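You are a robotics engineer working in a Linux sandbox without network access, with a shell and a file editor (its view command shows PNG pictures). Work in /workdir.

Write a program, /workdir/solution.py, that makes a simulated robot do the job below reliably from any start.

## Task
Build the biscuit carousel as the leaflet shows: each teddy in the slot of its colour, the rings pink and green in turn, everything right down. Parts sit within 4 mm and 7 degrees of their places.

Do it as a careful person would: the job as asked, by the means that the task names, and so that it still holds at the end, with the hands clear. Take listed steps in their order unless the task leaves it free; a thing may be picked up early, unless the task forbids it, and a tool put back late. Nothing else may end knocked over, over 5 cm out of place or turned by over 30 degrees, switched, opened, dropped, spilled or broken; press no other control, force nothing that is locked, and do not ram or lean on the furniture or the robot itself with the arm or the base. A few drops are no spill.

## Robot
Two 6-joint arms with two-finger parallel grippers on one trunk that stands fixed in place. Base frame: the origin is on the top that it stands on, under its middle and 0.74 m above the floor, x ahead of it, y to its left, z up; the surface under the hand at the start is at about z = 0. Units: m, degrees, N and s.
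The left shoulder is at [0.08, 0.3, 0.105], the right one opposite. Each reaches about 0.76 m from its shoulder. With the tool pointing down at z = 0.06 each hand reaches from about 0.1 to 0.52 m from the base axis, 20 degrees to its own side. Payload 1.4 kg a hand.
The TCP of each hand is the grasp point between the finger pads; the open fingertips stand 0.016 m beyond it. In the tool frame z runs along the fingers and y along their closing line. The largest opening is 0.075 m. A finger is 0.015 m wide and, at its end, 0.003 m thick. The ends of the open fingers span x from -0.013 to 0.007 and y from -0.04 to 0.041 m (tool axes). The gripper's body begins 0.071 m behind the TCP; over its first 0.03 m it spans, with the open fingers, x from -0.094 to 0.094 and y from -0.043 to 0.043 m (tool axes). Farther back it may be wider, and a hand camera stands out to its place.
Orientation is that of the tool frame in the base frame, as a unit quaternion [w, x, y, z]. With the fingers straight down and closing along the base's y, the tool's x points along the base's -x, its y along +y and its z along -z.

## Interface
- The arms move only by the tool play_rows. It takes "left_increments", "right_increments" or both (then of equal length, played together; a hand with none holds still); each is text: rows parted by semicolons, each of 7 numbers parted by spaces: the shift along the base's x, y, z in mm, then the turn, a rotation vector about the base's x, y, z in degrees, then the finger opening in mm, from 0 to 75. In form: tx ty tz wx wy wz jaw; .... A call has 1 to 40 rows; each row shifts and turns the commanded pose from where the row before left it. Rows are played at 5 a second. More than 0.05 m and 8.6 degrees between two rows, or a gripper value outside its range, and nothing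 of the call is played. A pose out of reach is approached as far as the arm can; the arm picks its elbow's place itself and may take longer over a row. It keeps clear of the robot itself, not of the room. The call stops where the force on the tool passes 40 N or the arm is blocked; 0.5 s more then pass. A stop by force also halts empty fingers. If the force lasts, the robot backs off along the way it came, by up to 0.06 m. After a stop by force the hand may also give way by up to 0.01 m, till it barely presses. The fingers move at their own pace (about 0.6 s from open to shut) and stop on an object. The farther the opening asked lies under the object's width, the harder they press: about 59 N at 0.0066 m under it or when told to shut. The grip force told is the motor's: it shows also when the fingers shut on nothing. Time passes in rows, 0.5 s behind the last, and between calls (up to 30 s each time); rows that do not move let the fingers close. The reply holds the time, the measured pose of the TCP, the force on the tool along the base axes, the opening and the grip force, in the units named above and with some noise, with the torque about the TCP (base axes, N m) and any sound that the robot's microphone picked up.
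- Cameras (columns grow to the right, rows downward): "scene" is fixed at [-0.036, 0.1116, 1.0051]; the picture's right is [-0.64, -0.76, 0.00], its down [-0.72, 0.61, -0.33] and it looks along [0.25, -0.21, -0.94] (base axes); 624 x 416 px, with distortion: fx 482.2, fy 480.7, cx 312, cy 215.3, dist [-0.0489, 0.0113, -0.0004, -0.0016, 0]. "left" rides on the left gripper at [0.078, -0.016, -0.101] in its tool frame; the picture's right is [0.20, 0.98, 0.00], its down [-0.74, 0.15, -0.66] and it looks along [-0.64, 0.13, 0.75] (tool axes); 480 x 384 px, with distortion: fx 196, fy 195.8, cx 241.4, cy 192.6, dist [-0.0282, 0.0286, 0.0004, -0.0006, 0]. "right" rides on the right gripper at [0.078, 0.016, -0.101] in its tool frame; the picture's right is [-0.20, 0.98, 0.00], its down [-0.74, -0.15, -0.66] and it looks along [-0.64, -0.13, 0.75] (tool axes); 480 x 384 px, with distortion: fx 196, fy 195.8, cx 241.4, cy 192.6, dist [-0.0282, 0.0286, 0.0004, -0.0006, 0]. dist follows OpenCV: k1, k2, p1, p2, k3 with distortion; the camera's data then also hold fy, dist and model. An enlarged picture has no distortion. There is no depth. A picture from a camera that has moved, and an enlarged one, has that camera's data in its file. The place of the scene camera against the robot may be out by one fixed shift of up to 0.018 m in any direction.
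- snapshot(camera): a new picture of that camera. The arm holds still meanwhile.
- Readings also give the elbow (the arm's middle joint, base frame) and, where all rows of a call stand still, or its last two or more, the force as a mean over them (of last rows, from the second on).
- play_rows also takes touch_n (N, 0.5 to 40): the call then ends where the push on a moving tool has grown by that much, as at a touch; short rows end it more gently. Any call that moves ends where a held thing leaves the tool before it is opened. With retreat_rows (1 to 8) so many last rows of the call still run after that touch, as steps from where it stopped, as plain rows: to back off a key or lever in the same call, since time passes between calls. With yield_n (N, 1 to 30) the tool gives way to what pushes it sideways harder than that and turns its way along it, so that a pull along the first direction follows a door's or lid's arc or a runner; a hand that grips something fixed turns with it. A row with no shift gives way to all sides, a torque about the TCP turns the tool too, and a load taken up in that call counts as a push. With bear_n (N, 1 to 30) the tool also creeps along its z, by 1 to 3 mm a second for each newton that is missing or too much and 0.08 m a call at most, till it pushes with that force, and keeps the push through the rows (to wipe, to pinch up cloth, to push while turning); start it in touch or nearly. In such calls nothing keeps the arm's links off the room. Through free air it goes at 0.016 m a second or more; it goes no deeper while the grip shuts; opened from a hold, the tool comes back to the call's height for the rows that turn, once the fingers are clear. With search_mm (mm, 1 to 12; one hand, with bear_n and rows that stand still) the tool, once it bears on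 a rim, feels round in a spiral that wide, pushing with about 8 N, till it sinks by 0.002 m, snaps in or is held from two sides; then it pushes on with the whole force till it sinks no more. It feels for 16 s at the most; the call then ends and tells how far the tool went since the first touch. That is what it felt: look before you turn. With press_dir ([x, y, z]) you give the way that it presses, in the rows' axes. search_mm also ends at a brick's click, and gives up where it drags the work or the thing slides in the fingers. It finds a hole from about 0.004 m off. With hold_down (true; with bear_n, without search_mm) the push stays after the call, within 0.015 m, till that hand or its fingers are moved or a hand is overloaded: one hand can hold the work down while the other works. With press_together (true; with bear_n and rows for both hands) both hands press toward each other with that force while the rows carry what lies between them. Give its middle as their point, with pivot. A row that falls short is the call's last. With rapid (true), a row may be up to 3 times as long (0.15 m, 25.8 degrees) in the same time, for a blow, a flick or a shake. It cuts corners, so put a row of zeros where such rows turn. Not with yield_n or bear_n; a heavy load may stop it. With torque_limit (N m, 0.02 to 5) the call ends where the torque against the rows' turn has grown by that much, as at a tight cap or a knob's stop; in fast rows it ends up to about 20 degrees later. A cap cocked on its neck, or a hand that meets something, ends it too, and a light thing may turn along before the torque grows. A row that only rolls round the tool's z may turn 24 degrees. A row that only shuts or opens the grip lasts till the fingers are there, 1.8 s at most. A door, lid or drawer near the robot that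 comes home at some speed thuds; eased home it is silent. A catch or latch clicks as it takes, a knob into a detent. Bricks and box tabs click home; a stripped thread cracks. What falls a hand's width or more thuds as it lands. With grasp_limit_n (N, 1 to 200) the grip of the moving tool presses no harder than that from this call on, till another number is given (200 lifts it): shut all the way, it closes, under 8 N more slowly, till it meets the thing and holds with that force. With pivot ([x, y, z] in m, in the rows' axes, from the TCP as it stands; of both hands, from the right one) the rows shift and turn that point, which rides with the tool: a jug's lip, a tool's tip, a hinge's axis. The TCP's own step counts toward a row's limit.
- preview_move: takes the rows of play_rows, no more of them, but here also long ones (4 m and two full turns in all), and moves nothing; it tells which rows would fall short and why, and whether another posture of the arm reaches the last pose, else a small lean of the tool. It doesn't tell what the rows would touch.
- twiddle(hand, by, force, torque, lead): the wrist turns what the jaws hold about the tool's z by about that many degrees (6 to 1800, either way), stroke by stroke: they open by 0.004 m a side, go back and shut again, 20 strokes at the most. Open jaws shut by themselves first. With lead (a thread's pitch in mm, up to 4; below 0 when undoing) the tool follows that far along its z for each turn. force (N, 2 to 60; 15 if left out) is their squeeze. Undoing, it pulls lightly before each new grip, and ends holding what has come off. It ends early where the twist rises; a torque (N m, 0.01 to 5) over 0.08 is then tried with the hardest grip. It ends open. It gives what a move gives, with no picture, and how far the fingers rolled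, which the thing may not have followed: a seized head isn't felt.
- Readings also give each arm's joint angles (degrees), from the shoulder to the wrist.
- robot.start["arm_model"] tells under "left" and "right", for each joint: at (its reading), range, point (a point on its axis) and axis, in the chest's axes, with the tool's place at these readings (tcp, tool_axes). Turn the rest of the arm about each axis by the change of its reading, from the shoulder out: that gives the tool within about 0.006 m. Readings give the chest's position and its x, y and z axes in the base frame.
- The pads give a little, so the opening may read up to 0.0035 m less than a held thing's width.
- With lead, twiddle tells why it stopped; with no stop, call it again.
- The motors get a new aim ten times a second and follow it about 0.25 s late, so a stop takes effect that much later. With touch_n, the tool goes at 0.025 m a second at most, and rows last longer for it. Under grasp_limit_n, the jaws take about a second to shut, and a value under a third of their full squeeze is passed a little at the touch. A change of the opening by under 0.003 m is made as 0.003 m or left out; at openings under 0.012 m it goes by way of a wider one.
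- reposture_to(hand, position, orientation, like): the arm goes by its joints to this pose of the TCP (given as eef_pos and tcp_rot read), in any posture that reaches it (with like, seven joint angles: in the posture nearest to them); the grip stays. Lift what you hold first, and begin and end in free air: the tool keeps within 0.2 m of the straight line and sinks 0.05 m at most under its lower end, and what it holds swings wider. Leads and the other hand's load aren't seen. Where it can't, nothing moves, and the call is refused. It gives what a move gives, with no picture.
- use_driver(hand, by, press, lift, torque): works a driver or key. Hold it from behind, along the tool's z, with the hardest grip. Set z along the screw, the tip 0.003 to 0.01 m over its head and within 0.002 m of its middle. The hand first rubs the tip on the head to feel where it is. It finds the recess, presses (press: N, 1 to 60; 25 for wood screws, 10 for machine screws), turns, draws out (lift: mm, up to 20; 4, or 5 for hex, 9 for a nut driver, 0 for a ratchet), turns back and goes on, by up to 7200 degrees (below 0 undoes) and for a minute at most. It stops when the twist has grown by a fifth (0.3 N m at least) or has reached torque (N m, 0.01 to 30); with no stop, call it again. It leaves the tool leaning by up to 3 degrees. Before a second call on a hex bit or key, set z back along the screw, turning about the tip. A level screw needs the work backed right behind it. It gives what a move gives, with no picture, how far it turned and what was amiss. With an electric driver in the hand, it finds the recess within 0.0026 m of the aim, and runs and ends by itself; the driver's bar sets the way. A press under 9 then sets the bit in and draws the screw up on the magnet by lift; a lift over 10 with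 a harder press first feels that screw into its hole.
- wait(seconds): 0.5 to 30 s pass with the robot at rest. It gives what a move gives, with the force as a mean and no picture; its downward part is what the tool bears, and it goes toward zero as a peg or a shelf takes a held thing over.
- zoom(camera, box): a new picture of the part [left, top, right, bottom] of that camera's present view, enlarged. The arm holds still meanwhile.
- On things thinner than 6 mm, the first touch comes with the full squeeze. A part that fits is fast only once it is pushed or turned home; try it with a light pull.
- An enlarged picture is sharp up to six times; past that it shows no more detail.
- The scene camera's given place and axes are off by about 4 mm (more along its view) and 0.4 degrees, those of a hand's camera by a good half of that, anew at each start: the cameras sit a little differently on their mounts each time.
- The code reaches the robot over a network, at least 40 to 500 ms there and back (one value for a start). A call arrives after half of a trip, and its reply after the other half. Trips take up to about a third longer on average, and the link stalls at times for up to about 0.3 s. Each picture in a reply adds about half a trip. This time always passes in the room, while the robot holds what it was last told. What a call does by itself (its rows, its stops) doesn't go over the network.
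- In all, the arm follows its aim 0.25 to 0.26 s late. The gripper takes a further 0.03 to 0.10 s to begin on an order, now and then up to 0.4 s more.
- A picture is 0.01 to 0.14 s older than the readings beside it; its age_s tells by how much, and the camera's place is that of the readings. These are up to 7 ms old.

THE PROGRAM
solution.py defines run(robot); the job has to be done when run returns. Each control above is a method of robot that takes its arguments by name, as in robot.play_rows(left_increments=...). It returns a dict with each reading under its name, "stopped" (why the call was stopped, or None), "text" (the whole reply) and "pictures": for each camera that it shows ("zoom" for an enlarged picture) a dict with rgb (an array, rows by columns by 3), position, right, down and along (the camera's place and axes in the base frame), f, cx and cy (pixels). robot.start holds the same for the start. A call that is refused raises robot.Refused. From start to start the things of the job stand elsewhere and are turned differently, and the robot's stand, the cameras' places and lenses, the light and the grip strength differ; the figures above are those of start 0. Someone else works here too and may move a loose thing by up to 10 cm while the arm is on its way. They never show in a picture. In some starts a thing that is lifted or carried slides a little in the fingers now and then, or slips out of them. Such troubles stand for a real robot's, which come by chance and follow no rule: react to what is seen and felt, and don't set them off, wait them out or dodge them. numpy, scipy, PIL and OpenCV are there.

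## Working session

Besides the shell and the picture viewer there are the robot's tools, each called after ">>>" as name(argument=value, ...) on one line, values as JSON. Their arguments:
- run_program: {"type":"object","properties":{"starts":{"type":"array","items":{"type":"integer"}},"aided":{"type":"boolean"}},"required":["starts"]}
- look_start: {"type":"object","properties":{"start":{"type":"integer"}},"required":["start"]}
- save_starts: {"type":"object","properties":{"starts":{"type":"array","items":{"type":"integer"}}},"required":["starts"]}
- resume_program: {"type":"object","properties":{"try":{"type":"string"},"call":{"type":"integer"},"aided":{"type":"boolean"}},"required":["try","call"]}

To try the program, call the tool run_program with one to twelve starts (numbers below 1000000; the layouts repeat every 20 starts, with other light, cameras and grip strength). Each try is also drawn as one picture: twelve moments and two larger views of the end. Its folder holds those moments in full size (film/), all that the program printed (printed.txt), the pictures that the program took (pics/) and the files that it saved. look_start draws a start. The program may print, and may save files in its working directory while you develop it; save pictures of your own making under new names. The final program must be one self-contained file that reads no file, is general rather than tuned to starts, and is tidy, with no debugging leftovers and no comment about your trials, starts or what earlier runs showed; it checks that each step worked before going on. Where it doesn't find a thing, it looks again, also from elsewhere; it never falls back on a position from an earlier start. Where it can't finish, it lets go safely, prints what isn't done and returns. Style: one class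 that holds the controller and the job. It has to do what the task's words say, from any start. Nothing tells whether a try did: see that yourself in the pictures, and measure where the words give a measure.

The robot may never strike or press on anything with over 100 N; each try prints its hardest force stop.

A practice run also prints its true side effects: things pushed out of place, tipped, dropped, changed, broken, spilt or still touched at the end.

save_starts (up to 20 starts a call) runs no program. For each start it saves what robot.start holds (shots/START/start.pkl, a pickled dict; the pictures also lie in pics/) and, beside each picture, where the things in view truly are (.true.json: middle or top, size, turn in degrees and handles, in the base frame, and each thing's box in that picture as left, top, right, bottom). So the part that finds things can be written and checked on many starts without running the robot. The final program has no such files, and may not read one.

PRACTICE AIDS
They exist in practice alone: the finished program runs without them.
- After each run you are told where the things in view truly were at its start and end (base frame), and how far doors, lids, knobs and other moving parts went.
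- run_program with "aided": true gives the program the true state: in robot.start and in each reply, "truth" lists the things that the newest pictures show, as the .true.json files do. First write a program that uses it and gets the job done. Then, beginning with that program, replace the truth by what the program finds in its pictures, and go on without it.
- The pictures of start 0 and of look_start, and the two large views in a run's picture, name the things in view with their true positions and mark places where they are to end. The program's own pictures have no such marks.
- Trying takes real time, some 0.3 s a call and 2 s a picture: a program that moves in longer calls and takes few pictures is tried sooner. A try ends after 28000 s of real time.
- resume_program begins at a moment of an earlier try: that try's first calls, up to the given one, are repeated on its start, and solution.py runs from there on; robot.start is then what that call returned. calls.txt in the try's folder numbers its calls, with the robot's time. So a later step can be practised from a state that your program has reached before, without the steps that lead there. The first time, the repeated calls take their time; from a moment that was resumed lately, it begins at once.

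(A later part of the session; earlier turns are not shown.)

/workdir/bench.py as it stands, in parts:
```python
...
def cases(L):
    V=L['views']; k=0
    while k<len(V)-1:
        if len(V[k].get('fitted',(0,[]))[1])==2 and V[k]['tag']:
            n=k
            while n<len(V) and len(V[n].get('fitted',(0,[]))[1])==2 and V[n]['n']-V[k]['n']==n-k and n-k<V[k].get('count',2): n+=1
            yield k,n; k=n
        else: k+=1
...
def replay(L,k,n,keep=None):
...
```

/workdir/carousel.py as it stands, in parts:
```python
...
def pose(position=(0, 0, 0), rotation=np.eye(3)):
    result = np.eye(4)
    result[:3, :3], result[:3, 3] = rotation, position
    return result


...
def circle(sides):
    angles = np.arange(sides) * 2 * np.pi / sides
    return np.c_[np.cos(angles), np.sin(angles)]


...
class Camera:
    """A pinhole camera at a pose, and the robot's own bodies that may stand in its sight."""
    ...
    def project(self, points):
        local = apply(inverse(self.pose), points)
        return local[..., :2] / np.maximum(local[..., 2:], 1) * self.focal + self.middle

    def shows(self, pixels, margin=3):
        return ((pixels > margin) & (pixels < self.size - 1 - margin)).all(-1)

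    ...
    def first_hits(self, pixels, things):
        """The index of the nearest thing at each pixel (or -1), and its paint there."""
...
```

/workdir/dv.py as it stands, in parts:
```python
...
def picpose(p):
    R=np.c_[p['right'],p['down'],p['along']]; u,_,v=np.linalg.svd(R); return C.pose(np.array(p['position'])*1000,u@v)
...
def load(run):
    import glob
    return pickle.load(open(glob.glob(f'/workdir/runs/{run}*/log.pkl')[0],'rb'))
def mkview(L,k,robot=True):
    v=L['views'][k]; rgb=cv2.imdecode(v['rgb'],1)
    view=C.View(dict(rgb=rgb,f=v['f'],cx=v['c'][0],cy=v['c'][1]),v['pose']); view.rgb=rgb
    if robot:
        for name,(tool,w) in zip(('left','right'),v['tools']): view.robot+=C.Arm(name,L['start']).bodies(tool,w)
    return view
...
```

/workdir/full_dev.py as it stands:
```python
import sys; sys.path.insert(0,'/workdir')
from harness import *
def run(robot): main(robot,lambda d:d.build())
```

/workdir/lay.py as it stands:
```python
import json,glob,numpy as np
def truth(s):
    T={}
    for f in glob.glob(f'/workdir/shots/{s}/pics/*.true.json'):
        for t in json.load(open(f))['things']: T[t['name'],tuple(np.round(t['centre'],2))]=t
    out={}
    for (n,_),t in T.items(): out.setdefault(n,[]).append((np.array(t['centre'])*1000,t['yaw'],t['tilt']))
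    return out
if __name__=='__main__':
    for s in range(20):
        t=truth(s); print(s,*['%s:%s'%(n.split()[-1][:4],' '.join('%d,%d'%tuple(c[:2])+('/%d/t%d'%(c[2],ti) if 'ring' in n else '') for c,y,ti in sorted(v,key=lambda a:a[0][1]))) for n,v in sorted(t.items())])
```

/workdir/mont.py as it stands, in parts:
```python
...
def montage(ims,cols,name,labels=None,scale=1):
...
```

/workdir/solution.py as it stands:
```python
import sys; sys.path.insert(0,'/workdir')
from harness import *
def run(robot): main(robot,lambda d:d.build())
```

```bash
cd /workdir; export OMP_NUM_THREADS=1 OPENBLAS_NUM_THREADS=1; cp full_dev.py solution.py; timeout 300 python3 sim.py 3 2>&1 | tail -5 | cut -c1-200; python3 -c "
import bench,dv
L=dv.load('035_start4')
for k,n in bench.cases(L):
    if k in (148,150,184): print(*bench.replay(L,k,n))
" | cut -c1-200
```

```text
Traceback (most recent call last):
  File "/workdir/sim.py", line 39, in <module>
    for n in eval(sys.argv[1]):
             ~~~~^^^^^^^^^^^^^
TypeError: 'int' object is not iterable
148 red pole H 0.73 err [-0.7 -0.4  0.5] tilt 1.3 1 moved [-1.  -0.7  0.7 -0.2  1.4  0.4]
150 red pole H 0.73 err [-0.2  0.2  8.6] tilt 1.2 0 moved [ 0.9 -0.1 -0.8 -0.3 -0.   0.4]
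184 red pole H 0.74 err [-0.4 -0.4  0.7] tilt 0.8 0 moved [ 0.3 -0.8 -0.1 -0.3  0.4  0.5]
```

```bash
cd /workdir; export OMP_NUM_THREADS=1 OPENBLAS_NUM_THREADS=1; timeout 300 python3 sim.py '[3]' 2>&1 | tail -5 | cut -c1-200
```

```text
3 rR:13(45+8) rR:9(34) rL:11(24) rL:13(24) [pink ring there is no clear way for the right arm] tL:14(45) tR:12(35) tL:13(45) tL:12(45) pL:8(34) pL:7(34) pL:8(34) pL:7(34) rR:7(24) mR:15(24) mR:15(24) 
```

>>> run_program(starts=[20,21,23,24,26,29,32,33,16,17,18,19], aided=true)

```text
start 20: the program ran to its end; ended at 1179 s after 708 calls; force stops 0; side effects: none; picture: runs/042_start20/film.png
truly, at the start (base frame, m): carousel base middle [0.342, -0.109, 0.065], turned -89.0 degrees; carousel teddy middle [0.351, 0.125, 0.042], turned -90.0 degrees; striped sugar pole middle [0.419, 0.248, 0.067], turned -90.0 degrees; meringue middle [0.22, -0.274, 0.017], turned -89.0 degrees; carousel teddy middle [0.351, 0.245, 0.042], turned -90.0 degrees; striped sugar pole middle [0.416, 0.203, 0.067], turned -90.0 degrees; meringue middle [0.221, -0.324, 0.017], turned -89.0 degrees; carousel teddy middle [0.351, 0.065, 0.042], turned -90.0 degrees; striped sugar pole middle [0.416, 0.155, 0.067], turned -90.0 degrees; meringue middle [0.222, -0.374, 0.017], turned -89.0 degrees; carousel teddy middle [0.351, 0.185, 0.042], turned -90.0 degrees; striped sugar pole middle [0.416, 0.107, 0.067], turned -90.0 degrees; meringue middle [0.223, -0.424, 0.017], turned -89.0 degrees; ring biscuit middle [0.239, 0.288, 0.014], turned -178.0 degrees; ring biscuit middle [0.281, 0.155, 0.016], turned -90.0 degrees; ring biscuit middle [0.279, 0.061, 0.016], turned 14.0 degrees
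truly, at the end (base frame, m): carousel base middle [0.342, -0.109, 0.065], turned -89.0 degrees; carousel teddy middle [0.284, -0.111, 0.047], turned -89.0 degrees; striped sugar pole middle [0.3, -0.152, 0.067], turned -125.0 degrees; meringue middle [0.298, -0.069, 0.129], turned -26.0 degrees; carousel teddy middle [0.343, -0.167, 0.047], turned 2.0 degrees; striped sugar pole middle [0.383, -0.066, 0.067], turned -120.0 degrees; meringue middle [0.299, -0.153, 0.129], turned 33.0 degrees; carousel teddy middle [0.4, -0.108, 0.047], turned -89.0 degrees; striped sugar pole middle [0.298, -0.067, 0.067], turned -114.0 degrees; meringue middle [0.383, -0.067, 0.129], turned 33.0 degrees; carousel teddy middle [0.341, -0.05, 0.047], turned 1.0 degrees; striped sugar pole middle [0.385, -0.15, 0.067], turned -83.0 degrees; meringue middle [0.385, -0.15, 0.129], turned -11.0 degrees; ring biscuit middle [0.342, -0.11, 0.052], turned -148.0 degrees; ring biscuit middle [0.341, -0.109, 0.068], turned 46.0 degrees; ring biscuit middle [0.342, -0.108, 0.084], turned 105.0 degrees
placed 19 retries 0 real 2693

start 21: the program ran to its end; ended at 1485 s after 814 calls; force stops 0; side effects: none; picture: runs/042_start21/film.png
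truly, at the start (base frame, m): carousel base middle [0.368, -0.104, 0.065], turned -92.0 degrees; carousel teddy middle [0.401, 0.125, 0.042], turned -90.0 degrees; striped sugar pole middle [0.466, 0.251, 0.067], turned -90.0 degrees; meringue middle [0.268, -0.263, 0.017], turned -94.0 degrees; carousel teddy middle [0.401, 0.245, 0.042], turned -90.0 degrees; striped sugar pole middle [0.466, 0.203, 0.067], turned -90.0 degrees; meringue middle [0.264, -0.313, 0.017], turned -94.0 degrees; carousel teddy middle [0.401, 0.065, 0.042], turned -90.0 degrees; striped sugar pole middle [0.466, 0.155, 0.067], turned -90.0 degrees; meringue middle [0.26, -0.363, 0.017], turned -94.0 degrees; carousel teddy middle [0.401, 0.185, 0.042], turned -90.0 degrees; striped sugar pole middle [0.466, 0.107, 0.067], turned -90.0 degrees; ring biscuit middle [0.295, 0.272, 0.016], turned 142.0 degrees; ring biscuit middle [0.331, 0.155, 0.016], turned -90.0 degrees; ring biscuit middle [0.331, 0.073, 0.016], turned -90.0 degrees; ring biscuit middle [0.174, 0.253, 0.008], turned 7.0 degrees
truly, at the end (base frame, m): carousel base middle [0.365, -0.104, 0.065], turned -92.0 degrees; carousel teddy middle [0.307, -0.103, 0.047], turned -92.0 degrees; striped sugar pole middle [0.408, -0.062, 0.067], turned -133.0 degrees; meringue middle [0.323, -0.061, 0.129], turned 176.0 degrees; carousel teddy middle [0.364, -0.162, 0.047], turned -2.0 degrees; striped sugar pole middle [0.324, -0.06, 0.067], turned -130.0 degrees; meringue middle [0.321, -0.144, 0.129], turned -64.0 degrees; carousel teddy middle [0.423, -0.106, 0.047], turned -92.0 degrees; striped sugar pole middle [0.321, -0.145, 0.067], turned -118.0 degrees; meringue middle [0.406, -0.145, 0.129], turned -79.0 degrees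; carousel teddy middle [0.367, -0.046, 0.047], turned -2.0 degrees; striped sugar pole middle [0.406, -0.147, 0.067], turned -93.0 degrees; meringue middle [0.406, -0.061, 0.129], turned 40.0 degrees; ring biscuit middle [0.364, -0.104, 0.1], turned 174.0 degrees; ring biscuit middle [0.365, -0.104, 0.052], turned -136.0 degrees; carousel roof middle [0.365, -0.103, 0.133], turned -90.0 degrees
placed 19 retries 1 real 3224

start 23: the program ran to its end; ended at 1212 s after 749 calls; force stops 0; side effects: cr teddy1 broken; picture: runs/042_start23/film.png
truly, at the start (base frame, m): carousel base middle [0.301, -0.105, 0.065], turned -84.0 degrees; carousel teddy middle [0.348, 0.131, 0.042], turned -89.0 degrees; striped sugar pole middle [0.412, 0.257, 0.067], turned -89.0 degrees; meringue middle [0.22, -0.271, 0.017], turned -90.0 degrees; carousel teddy middle [0.347, 0.251, 0.042], turned -89.0 degrees; striped sugar pole middle [0.412, 0.209, 0.067], turned -89.0 degrees; meringue middle [0.22, -0.321, 0.017], turned -90.0 degrees; carousel teddy middle [0.348, 0.071, 0.042], turned -89.0 degrees; striped sugar pole middle [0.412, 0.161, 0.067], turned -89.0 degrees; carousel teddy middle [0.347, 0.191, 0.042], turned -89.0 degrees; striped sugar pole middle [0.413, 0.113, 0.067], turned -89.0 degrees; meringue middle [0.22, -0.421, 0.017], turned -90.0 degrees; ring biscuit middle [0.291, 0.27, 0.016], turned -26.0 degrees; ring biscuit middle [0.277, 0.16, 0.016], turned -89.0 degrees; ring biscuit middle [0.261, 0.045, 0.016], turned -7.0 degrees; ring biscuit middle [0.188, 0.207, 0.016], turned -46.0 degrees
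truly, at the end (base frame, m): carousel base middle [0.298, -0.105, 0.065], turned -83.0 degrees; carousel teddy middle [0.24, -0.112, 0.047], turned -84.0 degrees; striped sugar pole middle [0.347, -0.139, 0.067], turned -143.0 degrees; meringue middle [0.266, -0.156, 0.129], turned -153.0 degrees; carousel teddy middle [0.364, 0.192, 0.029], turned 169.0 degrees; striped sugar pole middle [0.333, -0.056, 0.067], turned -131.0 degrees; meringue middle [0.249, -0.073, 0.129], turned -140.0 degrees; carousel teddy middle [0.355, -0.091, 0.051], turned -83.0 degrees; striped sugar pole middle [0.263, -0.154, 0.067], turned -122.0 degrees; meringue middle [0.331, -0.055, 0.129], turned 43.0 degrees; carousel teddy middle [0.291, -0.047, 0.047], turned 5.0 degrees; striped sugar pole middle [0.249, -0.07, 0.067], turned -113.0 degrees; meringue middle [0.349, -0.137, 0.129], turned -8.0 degrees; ring biscuit middle [0.298, -0.106, 0.1], turned -70.0 degrees; carousel roof middle [0.299, -0.105, 0.133], turned -78.0 degrees; heart topper middle [0.298, -0.104, 0.172], turned -78.0 degrees
placed 19 retries 2 real 2829

start 24: the program ran to its end; ended at 1152 s after 753 calls; force stops 0; side effects: none; picture: runs/042_start24/film.png
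truly, at the start (base frame, m): carousel base middle [0.364, -0.054, 0.065], turned -89.0 degrees; carousel teddy middle [0.401, 0.175, 0.042], turned -90.0 degrees; striped sugar pole middle [0.466, 0.301, 0.067], turned -90.0 degrees; meringue middle [0.267, -0.217, 0.017], turned -87.0 degrees; carousel teddy middle [0.401, 0.295, 0.042], turned -90.0 degrees; striped sugar pole middle [0.466, 0.253, 0.067], turned -90.0 degrees; meringue middle [0.27, -0.267, 0.017], turned -87.0 degrees; carousel teddy middle [0.401, 0.115, 0.042], turned -90.0 degrees; striped sugar pole middle [0.466, 0.205, 0.067], turned -90.0 degrees; meringue middle [0.272, -0.317, 0.017], turned -87.0 degrees; carousel teddy middle [0.401, 0.235, 0.042], turned -90.0 degrees; striped sugar pole middle [0.466, 0.157, 0.067], turned -90.0 degrees; meringue middle [0.275, -0.367, 0.017], turned -87.0 degrees; ring biscuit middle [0.315, 0.315, 0.016], turned 150.0 degrees; ring biscuit middle [0.331, 0.205, 0.016], turned -90.0 degrees; ring biscuit middle [0.331, 0.123, 0.016], turned -90.0 degrees
truly, at the end (base frame, m): carousel base middle [0.363, -0.054, 0.065], turned -90.0 degrees; carousel teddy middle [0.305, -0.055, 0.047], turned -89.0 degrees; striped sugar pole middle [0.322, -0.097, 0.067], turned -131.0 degrees; meringue middle [0.404, -0.011, 0.129], turned -145.0 degrees; carousel teddy middle [0.363, -0.112, 0.047], turned -180.0 degrees; striped sugar pole middle [0.407, -0.094, 0.067], turned -125.0 degrees; meringue middle [0.323, -0.098, 0.129], turned 7.0 degrees; carousel teddy middle [0.421, -0.054, 0.047], turned -89.0 degrees; striped sugar pole middle [0.405, -0.011, 0.067], turned -124.0 degrees; meringue middle [0.32, -0.013, 0.129], turned -68.0 degrees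; carousel teddy middle [0.363, 0.004, 0.047], turned -1.0 degrees; striped sugar pole middle [0.32, -0.012, 0.067], turned -110.0 degrees; meringue middle [0.408, -0.094, 0.129], turned -84.0 degrees; ring biscuit middle [0.364, -0.054, 0.068], turned 106.0 degrees; ring biscuit middle [0.364, -0.054, 0.052], turned -135.0 degrees; ring biscuit middle [0.363, -0.054, 0.1], turned -134.0 degrees
placed 19 retries 1 real 2783

start 26: the program ran to its end; ended at 2095 s after 1108 calls; force stops 0; side effects: none; picture: runs/042_start26/film.png
truly, at the start (base frame, m): carousel base middle [0.358, -0.052, 0.065], turned -95.0 degrees; carousel teddy middle [0.401, 0.175, 0.042], turned -90.0 degrees; striped sugar pole middle [0.466, 0.301, 0.067], turned -90.0 degrees; meringue middle [0.267, -0.222, 0.017], turned -93.0 degrees; carousel teddy middle [0.401, 0.295, 0.042], turned -90.0 degrees; striped sugar pole middle [0.466, 0.253, 0.067], turned -90.0 degrees; meringue middle [0.265, -0.272, 0.017], turned -93.0 degrees; carousel teddy middle [0.401, 0.115, 0.042], turned -90.0 degrees; striped sugar pole middle [0.466, 0.205, 0.067], turned -90.0 degrees; meringue middle [0.262, -0.322, 0.017], turned -93.0 degrees; carousel teddy middle [0.401, 0.235, 0.042], turned -90.0 degrees; striped sugar pole middle [0.466, 0.157, 0.067], turned -90.0 degrees; meringue middle [0.259, -0.372, 0.017], turned -93.0 degrees; ring biscuit middle [0.331, 0.287, 0.016], turned -90.0 degrees; ring biscuit middle [0.331, 0.205, 0.016], turned -90.0 degrees; ring biscuit middle [0.333, 0.101, 0.016], turned 30.0 degrees
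truly, at the end (base frame, m): carousel base middle [0.355, -0.051, 0.065], turned -95.0 degrees; carousel teddy middle [0.298, -0.046, 0.047], turned -95.0 degrees; striped sugar pole middle [0.394, -0.097, 0.067], turned -145.0 degrees; meringue middle [0.402, -0.014, 0.129], turned -129.0 degrees; carousel teddy middle [0.35, -0.109, 0.047], turned 174.0 degrees; striped sugar pole middle [0.402, -0.013, 0.067], turned -129.0 degrees; meringue middle [0.319, -0.004, 0.129], turned -66.0 degrees; carousel teddy middle [0.413, -0.055, 0.047], turned -96.0 degrees; striped sugar pole middle [0.317, -0.005, 0.067], turned -123.0 degrees; meringue middle [0.309, -0.089, 0.129], turned -55.0 degrees; carousel teddy middle [0.36, 0.007, 0.047], turned -4.0 degrees; striped sugar pole middle [0.309, -0.09, 0.067], turned -115.0 degrees; meringue middle [0.394, -0.097, 0.129], turned -24.0 degrees; ring biscuit middle [0.356, -0.051, 0.068], turned -140.0 degrees; ring biscuit middle [0.356, -0.052, 0.052], turned -139.0 degrees; ring biscuit middle [0.356, -0.05, 0.036], turned -19.0 degrees
placed 18 retries 7 real 4351

start 29: the program ran to its end; ended at 1322 s after 794 calls; force stops 0; side effects: none; picture: runs/042_start29/film.png
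truly, at the start (base frame, m): carousel base middle [0.283, -0.158, 0.065], turned -84.0 degrees; carousel teddy middle [0.351, 0.075, 0.042], turned -90.0 degrees; striped sugar pole middle [0.416, 0.201, 0.067], turned -90.0 degrees; meringue middle [0.217, -0.332, 0.017], turned -87.0 degrees; carousel teddy middle [0.351, 0.195, 0.042], turned -90.0 degrees; striped sugar pole middle [0.416, 0.153, 0.067], turned -90.0 degrees; meringue middle [0.219, -0.382, 0.017], turned -87.0 degrees; carousel teddy middle [0.351, 0.015, 0.042], turned -90.0 degrees; striped sugar pole middle [0.416, 0.105, 0.067], turned -90.0 degrees; meringue middle [0.222, -0.432, 0.017], turned -87.0 degrees; carousel teddy middle [0.351, 0.135, 0.042], turned -90.0 degrees; striped sugar pole middle [0.416, 0.057, 0.067], turned -90.0 degrees; ring biscuit middle [0.281, 0.187, 0.016], turned -90.0 degrees; ring biscuit middle [0.281, 0.105, 0.016], turned -90.0 degrees; ring biscuit middle [0.281, 0.023, 0.016], turned -90.0 degrees; ring biscuit middle [0.201, 0.142, 0.016], turned 29.0 degrees
truly, at the end (base frame, m): carousel base middle [0.284, -0.158, 0.065], turned -83.0 degrees; carousel teddy middle [0.226, -0.165, 0.047], turned -83.0 degrees; striped sugar pole middle [0.318, -0.11, 0.067], turned -134.0 degrees; meringue middle [0.234, -0.128, 0.129], turned -148.0 degrees; carousel teddy middle [0.29, -0.216, 0.047], turned 7.0 degrees; striped sugar pole middle [0.249, -0.207, 0.067], turned -114.0 degrees; meringue middle [0.252, -0.21, 0.129], turned 17.0 degrees; striped sugar pole middle [0.235, -0.124, 0.067], turned -141.0 degrees; meringue middle [0.316, -0.11, 0.129], turned 18.0 degrees; carousel teddy middle [0.277, -0.101, 0.047], turned 7.0 degrees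; meringue middle [0.336, -0.191, 0.129], turned -30.0 degrees; ring biscuit middle [0.283, -0.158, 0.036], turned -157.0 degrees; carousel roof middle [0.284, -0.159, 0.133], turned 13.0 degrees; heart topper middle [0.284, -0.159, 0.172], turned -77.0 degrees; lined tin middle [0.308, -0.403, 0.005], turned -87.0 degrees; peg board middle [0.316, 0.105, 0.012], turned -90.0 degrees
placed 19 retries 0 real 3059

start 32: the program ran to its end; ended at 1141 s after 709 calls; force stops 0; side effects: none; picture: runs/042_start32/film.png
truly, at the start (base frame, m): carousel base middle [0.318, -0.112, 0.065], turned -91.0 degrees; carousel teddy middle [0.351, 0.125, 0.042], turned -90.0 degrees; striped sugar pole middle [0.416, 0.251, 0.067], turned -90.0 degrees; meringue middle [0.191, -0.278, 0.017], turned -88.0 degrees; carousel teddy middle [0.351, 0.245, 0.042], turned -90.0 degrees; striped sugar pole middle [0.416, 0.203, 0.067], turned -90.0 degrees; carousel teddy middle [0.351, 0.065, 0.042], turned -90.0 degrees; striped sugar pole middle [0.416, 0.155, 0.067], turned -90.0 degrees; meringue middle [0.194, -0.377, 0.017], turned -88.0 degrees; carousel teddy middle [0.351, 0.185, 0.042], turned -90.0 degrees; striped sugar pole middle [0.416, 0.107, 0.067], turned -90.0 degrees; meringue middle [0.195, -0.427, 0.017], turned -88.0 degrees; ring biscuit middle [0.24, 0.247, 0.016], turned 58.0 degrees; ring biscuit middle [0.281, 0.155, 0.016], turned -90.0 degrees; ring biscuit middle [0.281, 0.073, 0.016], turned -90.0 degrees; ring biscuit middle [0.154, 0.189, 0.008], turned 120.0 degrees
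truly, at the end (base frame, m): carousel base middle [0.314, -0.111, 0.065], turned -92.0 degrees; carousel teddy middle [0.255, -0.11, 0.047], turned -92.0 degrees; striped sugar pole middle [0.357, -0.069, 0.067], turned -122.0 degrees; meringue middle [0.271, -0.152, 0.129], turned -14.0 degrees; carousel teddy middle [0.312, -0.169, 0.047], turned -2.0 degrees; striped sugar pole middle [0.356, -0.153, 0.067], turned -138.0 degrees; meringue middle [0.272, -0.07, 0.129], turned -102.0 degrees; carousel teddy middle [0.372, -0.113, 0.047], turned -92.0 degrees; striped sugar pole middle [0.272, -0.068, 0.067], turned -133.0 degrees; meringue middle [0.357, -0.151, 0.129], turned -44.0 degrees; carousel teddy middle [0.315, -0.053, 0.047], turned -1.0 degrees; striped sugar pole middle [0.27, -0.153, 0.067], turned -102.0 degrees; meringue middle [0.355, -0.068, 0.129], turned 47.0 degrees; carousel roof middle [0.314, -0.111, 0.133], turned 1.0 degrees; heart topper middle [0.313, -0.109, 0.172], turned -90.0 degrees; lined tin middle [0.281, -0.35, 0.005], turned -88.0 degrees
placed 19 retries 0 real 2601

start 33: the program ran to its end; ended at 1701 s after 833 calls; force stops 0; side effects: none; picture: runs/042_start33/film.png
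truly, at the start (base frame, m): carousel base middle [0.313, -0.108, 0.065], turned -91.0 degrees; carousel teddy middle [0.351, 0.125, 0.042], turned -90.0 degrees; striped sugar pole middle [0.416, 0.251, 0.067], turned -90.0 degrees; meringue middle [0.206, -0.272, 0.017], turned -87.0 degrees; carousel teddy middle [0.351, 0.245, 0.042], turned -90.0 degrees; striped sugar pole middle [0.416, 0.203, 0.067], turned -90.0 degrees; meringue middle [0.208, -0.322, 0.017], turned -87.0 degrees; carousel teddy middle [0.351, 0.065, 0.042], turned -90.0 degrees; striped sugar pole middle [0.416, 0.155, 0.067], turned -90.0 degrees; carousel teddy middle [0.351, 0.185, 0.042], turned -90.0 degrees; striped sugar pole middle [0.416, 0.107, 0.067], turned -90.0 degrees; meringue middle [0.213, -0.422, 0.017], turned -87.0 degrees; ring biscuit middle [0.263, 0.325, 0.008], turned -78.0 degrees; ring biscuit middle [0.281, 0.155, 0.016], turned -90.0 degrees; ring biscuit middle [0.293, 0.039, 0.016], turned -113.0 degrees; ring biscuit middle [0.15, 0.225, 0.008], turned -117.0 degrees
truly, at the end (base frame, m): carousel base middle [0.312, -0.108, 0.065], turned -91.0 degrees; carousel teddy middle [0.254, -0.108, 0.047], turned -90.0 degrees; striped sugar pole middle [0.355, -0.066, 0.067], turned -138.0 degrees; meringue middle [0.271, -0.151, 0.129], turned -23.0 degrees; carousel teddy middle [0.311, -0.166, 0.047], turned -1.0 degrees; striped sugar pole middle [0.355, -0.149, 0.067], turned -135.0 degrees; meringue middle [0.269, -0.067, 0.129], turned -41.0 degrees; carousel teddy middle [0.37, -0.108, 0.047], turned -90.0 degrees; striped sugar pole middle [0.27, -0.065, 0.067], turned -121.0 degrees; meringue middle [0.356, -0.147, 0.129], turned -10.0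 degrees; carousel teddy middle [0.312, -0.05, 0.047], turned 0.0 degrees; striped sugar pole middle [0.27, -0.15, 0.067], turned -72.0 degrees; meringue middle [0.353, -0.064, 0.129], turned 15.0 degrees; ring biscuit middle [0.312, -0.107, 0.1], turned -63.0 degrees; ring biscuit middle [0.311, -0.107, 0.052], turned -151.0 degrees; carousel roof middle [0.313, -0.108, 0.133], turned 2.0 degrees
placed 19 retries 7 real 3629

start 16: the program ran to its end; ended at 1461 s after 569 calls; force stops 0; side effects: none; picture: runs/042_start16/film.png
truly, at the start (base frame, m): carousel base middle [0.325, -0.01, 0.065], turned -95.0 degrees; carousel teddy middle [0.351, 0.225, 0.042], turned -90.0 degrees; striped sugar pole middle [0.416, 0.351, 0.067], turned -90.0 degrees; meringue middle [0.228, -0.175, 0.017], turned -90.0 degrees; carousel teddy middle [0.351, 0.345, 0.042], turned -90.0 degrees; striped sugar pole middle [0.416, 0.303, 0.067], turned -90.0 degrees; meringue middle [0.228, -0.225, 0.017], turned -90.0 degrees; carousel teddy middle [0.351, 0.165, 0.042], turned -90.0 degrees; striped sugar pole middle [0.416, 0.255, 0.067], turned -90.0 degrees; meringue middle [0.228, -0.275, 0.017], turned -90.0 degrees; carousel teddy middle [0.351, 0.285, 0.042], turned -90.0 degrees; striped sugar pole middle [0.416, 0.207, 0.067], turned -90.0 degrees; meringue middle [0.228, -0.325, 0.017], turned -90.0 degrees; ring biscuit middle [0.241, 0.366, 0.016], turned 135.0 degrees; ring biscuit middle [0.281, 0.255, 0.016], turned -90.0 degrees; ring biscuit middle [0.281, 0.173, 0.016], turned -90.0 degrees
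truly, at the end (base frame, m): carousel base middle [0.323, -0.009, 0.065], turned -95.0 degrees; carousel teddy middle [0.351, 0.225, 0.042], turned -90.0 degrees; striped sugar pole middle [0.416, 0.351, 0.067], turned -90.0 degrees; meringue middle [0.228, -0.175, 0.017], turned -90.0 degrees; carousel teddy middle [0.351, 0.345, 0.042], turned -90.0 degrees; striped sugar pole middle [0.416, 0.303, 0.067], turned -90.0 degrees; meringue middle [0.228, -0.225, 0.017], turned -90.0 degrees; carousel teddy middle [0.351, 0.165, 0.042], turned -90.0 degrees; striped sugar pole middle [0.416, 0.255, 0.067], turned -90.0 degrees; meringue middle [0.228, -0.275, 0.017], turned -90.0 degrees; carousel teddy middle [0.351, 0.285, 0.042], turned -90.0 degrees; striped sugar pole middle [0.416, 0.207, 0.067], turned -90.0 degrees; meringue middle [0.228, -0.325, 0.017], turned -90.0 degrees; ring biscuit middle [0.322, -0.009, 0.036], turned 131.0 degrees; ring biscuit middle [0.322, -0.01, 0.052], turned -139.0 degrees; ring biscuit middle [0.323, -0.009, 0.068], turned -140.0 degrees
placed 3 retries 6 real 2258

start 17: the program ran to its end; ended at 1347 s after 761 calls; force stops 0; side effects: none; picture: runs/042_start17/film.png
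truly, at the start (base frame, m): carousel base middle [0.372, -0.251, 0.065], turned -88.0 degrees; carousel teddy middle [0.401, -0.025, 0.042], turned -90.0 degrees; striped sugar pole middle [0.466, 0.101, 0.067], turned -90.0 degrees; meringue middle [0.278, -0.425, 0.017], turned -90.0 degrees; carousel teddy middle [0.401, 0.095, 0.042], turned -90.0 degrees; striped sugar pole middle [0.466, 0.053, 0.067], turned -90.0 degrees; meringue middle [0.278, -0.475, 0.017], turned -90.0 degrees; carousel teddy middle [0.401, -0.085, 0.042], turned -90.0 degrees; striped sugar pole middle [0.466, 0.005, 0.067], turned -90.0 degrees; meringue middle [0.278, -0.525, 0.017], turned -90.0 degrees; carousel teddy middle [0.401, 0.035, 0.042], turned -90.0 degrees; striped sugar pole middle [0.466, -0.043, 0.067], turned -90.0 degrees; meringue middle [0.278, -0.575, 0.017], turned -90.0 degrees; ring biscuit middle [0.308, 0.134, 0.015], turned -60.0 degrees; ring biscuit middle [0.331, 0.005, 0.016], turned -90.0 degrees; ring biscuit middle [0.337, -0.107, 0.016], turned 93.0 degrees
truly, at the end (base frame, m): carousel base middle [0.37, -0.251, 0.065], turned -88.0 degrees; carousel teddy middle [0.312, -0.254, 0.047], turned -87.0 degrees; striped sugar pole middle [0.324, -0.213, 0.067], turned -117.0 degrees; meringue middle [0.323, -0.216, 0.129], turned -55.0 degrees; carousel teddy middle [0.373, -0.309, 0.047], turned -176.0 degrees; striped sugar pole middle [0.332, -0.297, 0.067], turned -134.0 degrees; meringue middle [0.335, -0.299, 0.129], turned -8.0 degrees; carousel teddy middle [0.428, -0.249, 0.047], turned -89.0 degrees; striped sugar pole middle [0.409, -0.206, 0.067], turned -95.0 degrees; meringue middle [0.406, -0.206, 0.129], turned -8.0 degrees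; meringue middle [0.419, -0.287, 0.129], turned -27.0 degrees; carousel roof middle [0.371, -0.252, 0.133], turned -82.0 degrees; heart topper middle [0.372, -0.251, 0.172], turned -81.0 degrees; lined tin middle [0.366, -0.5, 0.005], turned -90.0 degrees; carousel leaflet middle [0.621, -0.28, 0.133], turned -91.0 degrees
placed 19 retries 2 real 3022

start 18: the program ran to its end; ended at 1110 s after 710 calls; force stops 0; side effects: none; picture: runs/042_start18/film.png
truly, at the start (base frame, m): carousel base middle [0.338, -0.058, 0.065], turned -85.0 degrees; carousel teddy middle [0.4, 0.176, 0.042], turned -88.0 degrees; striped sugar pole middle [0.46, 0.304, 0.067], turned -88.0 degrees; meringue middle [0.278, -0.225, 0.017], turned -90.0 degrees; carousel teddy middle [0.395, 0.295, 0.042], turned -88.0 degrees; striped sugar pole middle [0.462, 0.256, 0.067], turned -88.0 degrees; meringue middle [0.278, -0.275, 0.017], turned -90.0 degrees; carousel teddy middle [0.402, 0.116, 0.042], turned -88.0 degrees; striped sugar pole middle [0.464, 0.208, 0.067], turned -88.0 degrees; meringue middle [0.278, -0.325, 0.017], turned -90.0 degrees; carousel teddy middle [0.398, 0.235, 0.042], turned -88.0 degrees; striped sugar pole middle [0.466, 0.16, 0.067], turned -88.0 degrees; meringue middle [0.278, -0.375, 0.017], turned -90.0 degrees; ring biscuit middle [0.28, 0.369, 0.008], turned 81.0 degrees; ring biscuit middle [0.329, 0.203, 0.016], turned -88.0 degrees; ring biscuit middle [0.288, 0.104, 0.016], turned -131.0 degrees
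truly, at the end (base frame, m): carousel base middle [0.336, -0.059, 0.065], turned -85.0 degrees; carousel teddy middle [0.279, -0.065, 0.047], turned -85.0 degrees; striped sugar pole middle [0.383, -0.098, 0.067], turned -123.0 degrees; meringue middle [0.375, -0.015, 0.129], turned -146.0 degrees; carousel teddy middle [0.341, -0.117, 0.047], turned -174.0 degrees; striped sugar pole middle [0.374, -0.013, 0.067], turned -118.0 degrees; meringue middle [0.298, -0.107, 0.129], turned 6.0 degrees; carousel teddy middle [0.394, -0.054, 0.047], turned -84.0 degrees; striped sugar pole middle [0.298, -0.106, 0.067], turned -110.0 degrees; meringue middle [0.291, -0.022, 0.129], turned -69.0 degrees; carousel teddy middle [0.331, -0.002, 0.047], turned 5.0 degrees; striped sugar pole middle [0.29, -0.022, 0.067], turned -129.0 degrees; meringue middle [0.383, -0.099, 0.129], turned -9.0 degrees; ring biscuit middle [0.335, -0.06, 0.1], turned 15.0 degrees; ring biscuit middle [0.336, -0.06, 0.052], turned -141.0 degrees; carousel roof middle [0.337, -0.06, 0.133], turned -85.0 degrees
placed 19 retries 0 real 2562

start 19: the program ran to its end; ended at 1639 s after 739 calls; force stops 0; side effects: none; picture: runs/042_start19/film.png
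truly, at the start (base frame, m): carousel base middle [0.356, -0.257, 0.065], turned -86.0 degrees; carousel teddy middle [0.401, -0.025, 0.042], turned -90.0 degrees; striped sugar pole middle [0.466, 0.101, 0.067], turned -90.0 degrees; meringue middle [0.278, -0.425, 0.017], turned -90.0 degrees; carousel teddy middle [0.401, 0.095, 0.042], turned -90.0 degrees; striped sugar pole middle [0.466, 0.053, 0.067], turned -90.0 degrees; meringue middle [0.278, -0.475, 0.017], turned -90.0 degrees; carousel teddy middle [0.401, -0.085, 0.042], turned -90.0 degrees; striped sugar pole middle [0.466, 0.005, 0.067], turned -90.0 degrees; meringue middle [0.278, -0.525, 0.017], turned -90.0 degrees; carousel teddy middle [0.401, 0.035, 0.042], turned -90.0 degrees; striped sugar pole middle [0.466, -0.043, 0.067], turned -90.0 degrees; meringue middle [0.278, -0.575, 0.017], turned -90.0 degrees; ring biscuit middle [0.314, 0.116, 0.016], turned 12.0 degrees; ring biscuit middle [0.331, 0.005, 0.016], turned -90.0 degrees; ring biscuit middle [0.298, -0.107, 0.016], turned -161.0 degrees
truly, at the end (base frame, m): carousel base middle [0.257, -0.251, 0.065], turned -87.0 degrees; carousel teddy middle [0.401, -0.025, 0.042], turned -90.0 degrees; striped sugar pole middle [0.466, 0.101, 0.067], turned -90.0 degrees; meringue middle [0.278, -0.425, 0.017], turned -90.0 degrees; carousel teddy middle [0.203, -0.254, 0.047], turned -87.0 degrees; striped sugar pole middle [0.466, 0.053, 0.067], turned -90.0 degrees; meringue middle [0.278, -0.475, 0.017], turned -90.0 degrees; carousel teddy middle [0.315, -0.248, 0.047], turned -87.0 degrees; striped sugar pole middle [0.466, 0.005, 0.067], turned -90.0 degrees; meringue middle [0.278, -0.525, 0.017], turned -90.0 degrees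; carousel teddy middle [0.401, 0.035, 0.042], turned -90.0 degrees; striped sugar pole middle [0.466, -0.043, 0.067], turned -90.0 degrees; meringue middle [0.278, -0.575, 0.017], turned -90.0 degrees; ring biscuit middle [0.257, -0.25, 0.036], turned 14.0 degrees; ring biscuit middle [0.258, -0.251, 0.052], turned -117.0 degrees; ring biscuit middle [0.258, -0.252, 0.068], turned 158.0 degrees
placed 6 retries 6 real 2804
```

```bash
cd /workdir; cp -r src src_042; grep -n "Trying\|Stopping\|Error\|Not in\|SOUND\|STOPPED" runs/042_start*/dev.txt | cut -c10-170
```

```text
start16/dev.txt:109:Trying again: no arm can bring a green ring to its seat.
start16/dev.txt:139:Trying again: no arm can bring a green ring to its seat.
start16/dev.txt:169:Trying again: no arm can bring a green ring to its seat.
start16/dev.txt:199:Trying again: no arm can bring a green ring to its seat.
start16/dev.txt:229:Trying again: no arm can bring a green ring to its seat.
start16/dev.txt:259:Trying again: no arm can bring a green ring to its seat.
start16/dev.txt:261:Stopping: the green ring could not be placed.
start16/dev.txt:262:Not in place: green ring, pink ring, purple teddy, yellow teddy, pink teddy, green teddy, red pole, red pole, red pole, red pole, pink roof, 
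start17/dev.txt:17:Trying again: the pink ring is not where it was.
start17/dev.txt:359:   STOPPED stopped in row 2 (right hand): the held thing left the tool; the commanded pose is now the measured one
start17/dev.txt:360:Trying again: the right arm stopped: stopped in row 2 (right hand): the held thing left the tool; the commanded pose is now the measured one.
start19/dev.txt:213:Trying again: the green teddy is not where it was.
start19/dev.txt:246:Trying again: no arm can bring a green teddy to its seat.
start19/dev.txt:279:Trying again: no arm can bring a green teddy to its seat.
start19/dev.txt:312:Trying again: no arm can bring a green teddy to its seat.
start19/dev.txt:345:Trying again: no arm can bring a green teddy to its seat.
start19/dev.txt:378:Trying again: no arm can bring a green teddy to its seat.
start19/dev.txt:380:Stopping: the green teddy could not be placed.
start19/dev.txt:381:Not in place: yellow teddy, pink teddy, green teddy, red pole, red pole, red pole, red pole, pink roof, pale meringue, pale meringue, pale me
start21/dev.txt:362:Trying again: the pale meringue is not in the fingers.
start23/dev.txt:178:Trying again: the left arm did not get where it was sent.
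start23/dev.txt:205:Trying again: the left arm did not get where it was sent.
start24/dev.txt:326:Trying again: the pale meringue is not where it was.
start26/dev.txt:78:Trying again: the green ring is not where it was.
start26/dev.txt:454:Trying again: the pink heart does not go in.
start26/dev.txt:520:Trying again: the pink heart does not sit in its seat.
start26/dev.txt:553:Trying again: no arm can bring a pink heart to its seat.
start26/dev.txt:586:Trying again: no arm can bring a pink heart to its seat.
start26/dev.txt:619:Trying again: no arm can bring a pink heart to its seat.
start26/dev.txt:652:Trying again: no arm can bring a pink heart to its seat.
start26/dev.txt:654:Stopping: the pink heart could not be placed.
start26/dev.txt:655:Not in place: pink heart.
start33/dev.txt:17:Trying again: the right arm stopped: out of reach.
start33/dev.txt:98:Trying again: the right arm stopped: out of reach.
start33/dev.txt:193:Trying again: the left arm stopped: out of reach.
start33/dev.txt:329:Trying again: the base is not where it was.
start33/dev.txt:334:Trying again: the base is not where it was.
start33/dev.txt:339:Trying again: the base is not where it was.
start33/dev.txt:347:Trying again: the base is not where it was.
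```

```bash
cd /workdir; sed -n '1,16p;80,118p' runs/042_start16/dev.txt | cut -c1-260
```

```text
[43 t131] CAL [324.9  -9.1   0.    0.    0.   -4.6] TRUE [325. -10.  65.] yaw -95.0 tilt 0 
   [-0.3  0.1 -0.5 -1.5 -1.3 -1.3] [-5. -1.  0.] 
   [-0.1  0.5 -0.5 -1.5 -0.2  0.3] [-2. -1.  0.]
[43 t131] checkpoint
[54 t136] stock v18 teddy 0.79 0.77 [355. 163.] e5; teddy 0.8 0.71 [353. 285.] e3; teddy 0.75 0.84 [354. 225.] e3; teddy 0.8 0.74 [354. 346.] e4; pole 0.74 0.83 [422. 353.] e6; pole 0.69 0.69 [432. 304.] e18; pole 0.69 0.79 [420. 255.] e3; pole 0.67 0.71 [427.
[57 t150] stock v28 roof 0.92 0.95 [ 355. -249.] e999;
[63 t157] stock v30 ring 0.97 1.0 [281. 176.] e4; ring 0.93 1.0 [198. 233.] e86; ring 0.89 0.9 [240. 370.] e5; ring 0.84 0.93 [280. 257.] e3;
[66 t168] stock v35
[72 t173] stock v36 meringue 1.0 0.99 [ 227. -175.] e1; meringue 0.98 1.0 [ 227. -224.] e2; meringue 0.96 1.0 [ 227. -274.] e2; meringue 0.83 0.81 [ 227. -323.] e2;
[74 t180] stock v41
[76 t187] stock v42
[78 t189] stock v43
[81 t202] stock v44
[83 t205] stock v45
[85 t211] stock v46
[87 t216] stock v47
[176 t360] checkpoint
[178 t364] stock v81
[180 t368] stock v82
[182 t373] stock v83
[185 t382] stock v84
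[187 t386] stock v85
[189 t393] stock v86
[191 t399] stock v87
[193 t402] stock v88
[196 t414] stock v89
[198 t418] stock v90
[200 t423] stock v91
[202 t428] stock v92
[205 t437] stock v93
[207 t441] stock v94
[209 t448] stock v95
[211 t454] stock v96
[213 t456] stock v97
[216 t468] stock v98
[218 t472] stock v99
[220 t477] stock v100
[222 t482] stock v101
[225 t492] stock v102
[227 t496] stock v103
[229 t502] stock v104
[231 t508] stock v105
[233 t510] stock v106
[236 t523] stock v107
[236 t523] checkpoint
Trying again: no arm can bring a green ring to its seat.
[236 t523] RECOVER [('left', 'None', 0.1, 54.1), ('right', 'None', 0.0, 74.9)]
[242 t540] stock v108
[244 t544] stock v109
[246 t549] stock v110
[249 t558] stock v111
[251 t562] stock v112
[253 t568] stock v113
[255 t575] stock v114
[257 t577] stock v115
```

View /workdir/runs/042_start16/film.png

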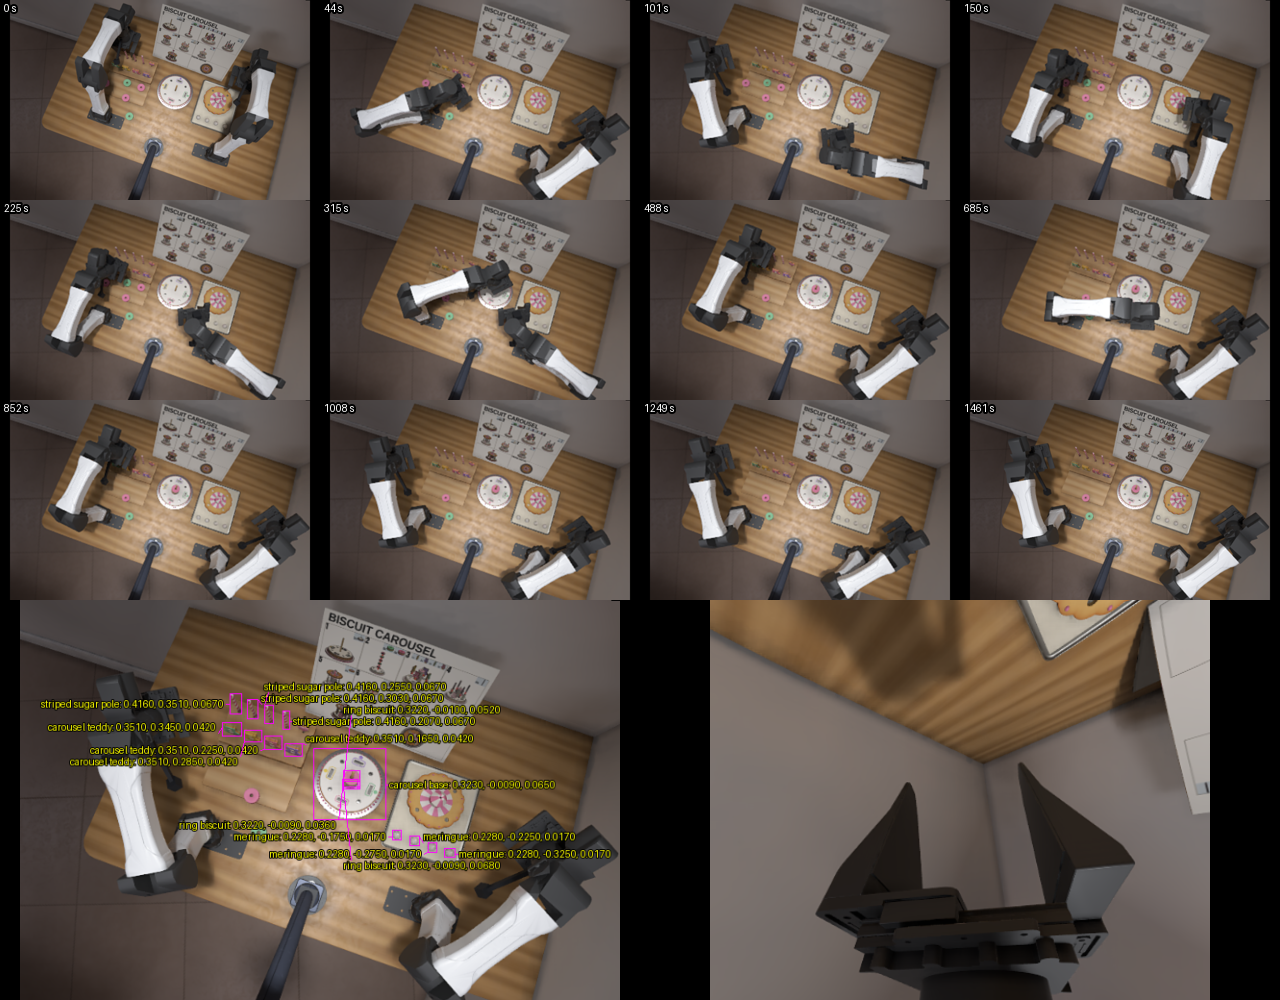

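```bash
cd /workdir; export OMP_NUM_THREADS=1 OPENBLAS_NUM_THREADS=1; cat lay.py; ls shots | tr '\n' ' '; python3 - <<'EOF'
import pickle,numpy as np,cv2,dv,json
import carousel as C
from mont import montage
ims=[];
for s in (16,1,13):
    st=pickle.load(open(f'shots/{s}/start.pkl','rb')); p=st['pictures']['scene']; P=dv.picpose(p)
    cam=C.Camera(P,p['f'],(p['cx'],p['cy']),(624,416))
    c=cam.project(np.array([130.,260,5])).astype(int); im=cv2.resize(p['rgb'][c[1]-60:c[1]+60,c[0]-70:c[0]+70],None,fx=3,fy=3,interpolation=cv2.INTER_CUBIC)
    for x in range(50,251,50):
        for y in range(150,401,50):
            q=(cam.project(np.array([x,y,8.]))-c+(70,60)+0.5)*3
            cv2.circle(im,tuple(q.astype(int)),2,(255,255,0) if (x,y)!=(150,250) else (255,0,0),-1)
    ims.append(im)
montage(ims,3,'m',['16','1','13'])
EOF
```

```text
import json,glob,numpy as np
def truth(s):
    T={}
    for f in glob.glob(f'/workdir/shots/{s}/pics/*.true.json'):
        for t in json.load(open(f))['things']: T[t['name'],tuple(np.round(t['centre'],2))]=t
    out={}
    for (n,_),t in T.items(): out.setdefault(n,[]).append((np.array(t['centre'])*1000,t['yaw'],t['tilt']))
    return out
if __name__=='__main__':
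    for s in range(20):
        t=truth(s); print(s,*['%s:%s'%(n.split()[-1][:4],' '.join('%d,%d'%tuple(c[:2])+('/%d/t%d'%(c[2],ti) if 'ring' in n else '') for c,y,ti in sorted(v,key=lambda a:a[0][1]))) for n,v in sorted(t.items())])
0 1 10 11 12 13 14 15 16 17 18 19 2 3 4 5 6 7 8 9 
```

View /workdir/v/m.png

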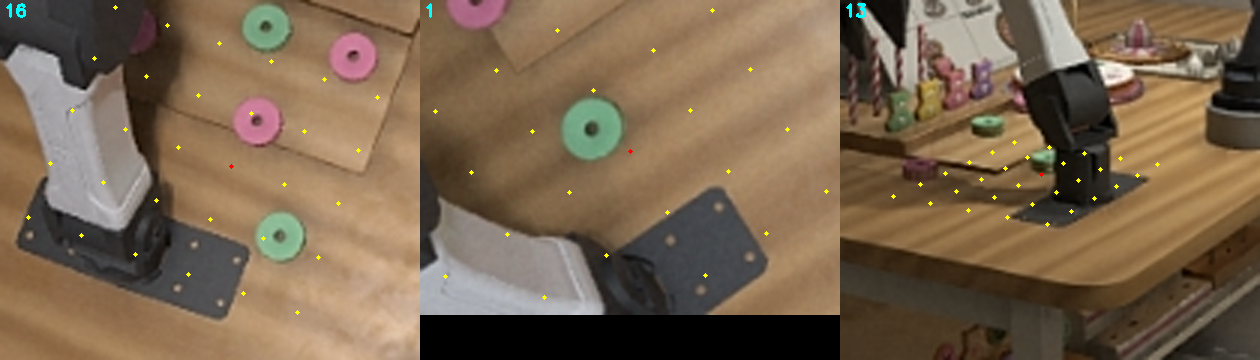

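```bash
cd /workdir; export OMP_NUM_THREADS=1 OPENBLAS_NUM_THREADS=1; python3 - <<'EOF'
import numpy as np,cv2,dv
import carousel as C
from mont import montage
L=dv.load('042_start16'); ims=[];names=[]
R=np.array([106,186,8.])
for k,r in enumerate(L['views'][:108]):
    if r['radius']!=170: continue
    v=dv.mkview(L,k); q=v.project(R)
    if v.shows(q,0):
        im=v.rgb.copy(); cv2.circle(im,tuple(q.astype(int)),25,(255,255,0),1); ims.append(im[::-1,::-1]); names.append('%d %s'%(k,r['arm'])); print(k,r['arm'],r['centre'],v.first_hits(q[None],v.robot)[0])
montage(ims[:6],3,'m',names,0.8)
EOF
```

```text
Traceback (most recent call last):
  File "<stdin>", line 11, in <module>
  File "/workdir/mont.py", line 10, in montage
    H=max(i.shape[0] for i in ims);W=max(i.shape[1] for i in ims)
ValueError: max() iterable argument is empty
```

View /workdir/v/m.png

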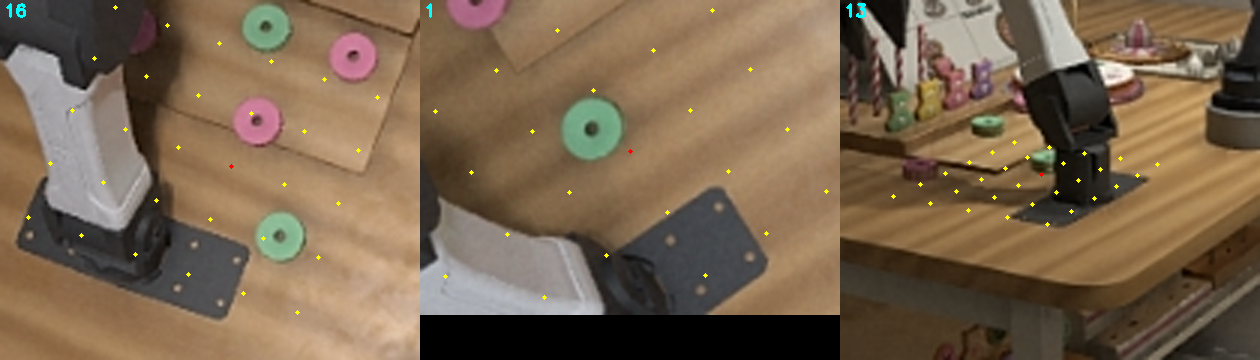

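```bash
cd /workdir; export OMP_NUM_THREADS=1 OPENBLAS_NUM_THREADS=1; python3 - <<'EOF'
import numpy as np,cv2,dv
import carousel as C
L=dv.load('042_start16')
R=np.array([106,186,8.])
for k,r in enumerate(L['views'][:92]):
    if r['radius']!=170: continue
    v=dv.mkview(L,k); q=v.project(R)
    print(k,r['arm'],r['centre'].round(),v.pose[:3,3].round(),q.round(),round(v.focal))
EOF
```

```text
18 left [400. 231.  30.] [161. 297. 204.] [-28428. -69067.] 325
28 right [ 330. -249.   30.] [ 140. -301.  258.] [1509. -445.] 325
30 right [240. 251.  30.] [177.   9. 200.] [438. -76.] 324
35 left [150.  81.  30.] [ 55. 248. 262.] [302. -80.] 325
36 left [ 205. -259.   30.] [142. -19. 203.] [ 25357. -67276.] 325
41 left [330. 441.  30.] [116. 318. 205.] [-22091. -69997.] 325
42 left [ 170. -139.   30.] [122.  47. 262.] [ 22675. -90640.] 325
43 right [ 330. -459.   30.] [ 160. -361.  258.] [ 116994. -133103.] 325
44 right [130. 391.  30.] [134.  19. 287.] [ 244. -176.] 441
45 left [400. 231.  30.] [163. 296. 205.] [-27929. -69541.] 325
46 right [ 330. -249.   30.] [ 132. -250.  260.] [10995. -8036.] 325
47 right [240. 251.  30.] [116.  34. 200.] [ 399. -133.] 325
81 left [400. 231.  30.] [213. 282. 263.] [ -5700. -20762.] 325
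82 right [ 330. -249.   30.] [ 136. -249.  260.] [12362. -9112.] 325
83 right [240. 251.  30.] [178.   9. 200.] [444. -78.] 325
84 left [150.  81.  30.] [ 52. 250. 261.] [304. -79.] 325
85 left [ 205. -259.   30.] [143. -21. 204.] [ 24899. -67856.] 325
86 left [330. 441.  30.] [162. 343. 262.] [-19184. -95381.] 325
87 left [ 170. -139.   30.] [123.  46. 260.] [ 22760. -90089.] 325
88 right [ 330. -459.   30.] [ 114. -334.  202.] [121119. -92472.] 325
89 right [130. 391.  30.] [132.  17. 288.] [ 240. -165.] 445
90 left [400. 231.  30.] [214. 283. 262.] [-25424. -91254.] 325
91 right [ 330. -249.   30.] [ 140. -301.  258.] [1551. -459.] 325
```

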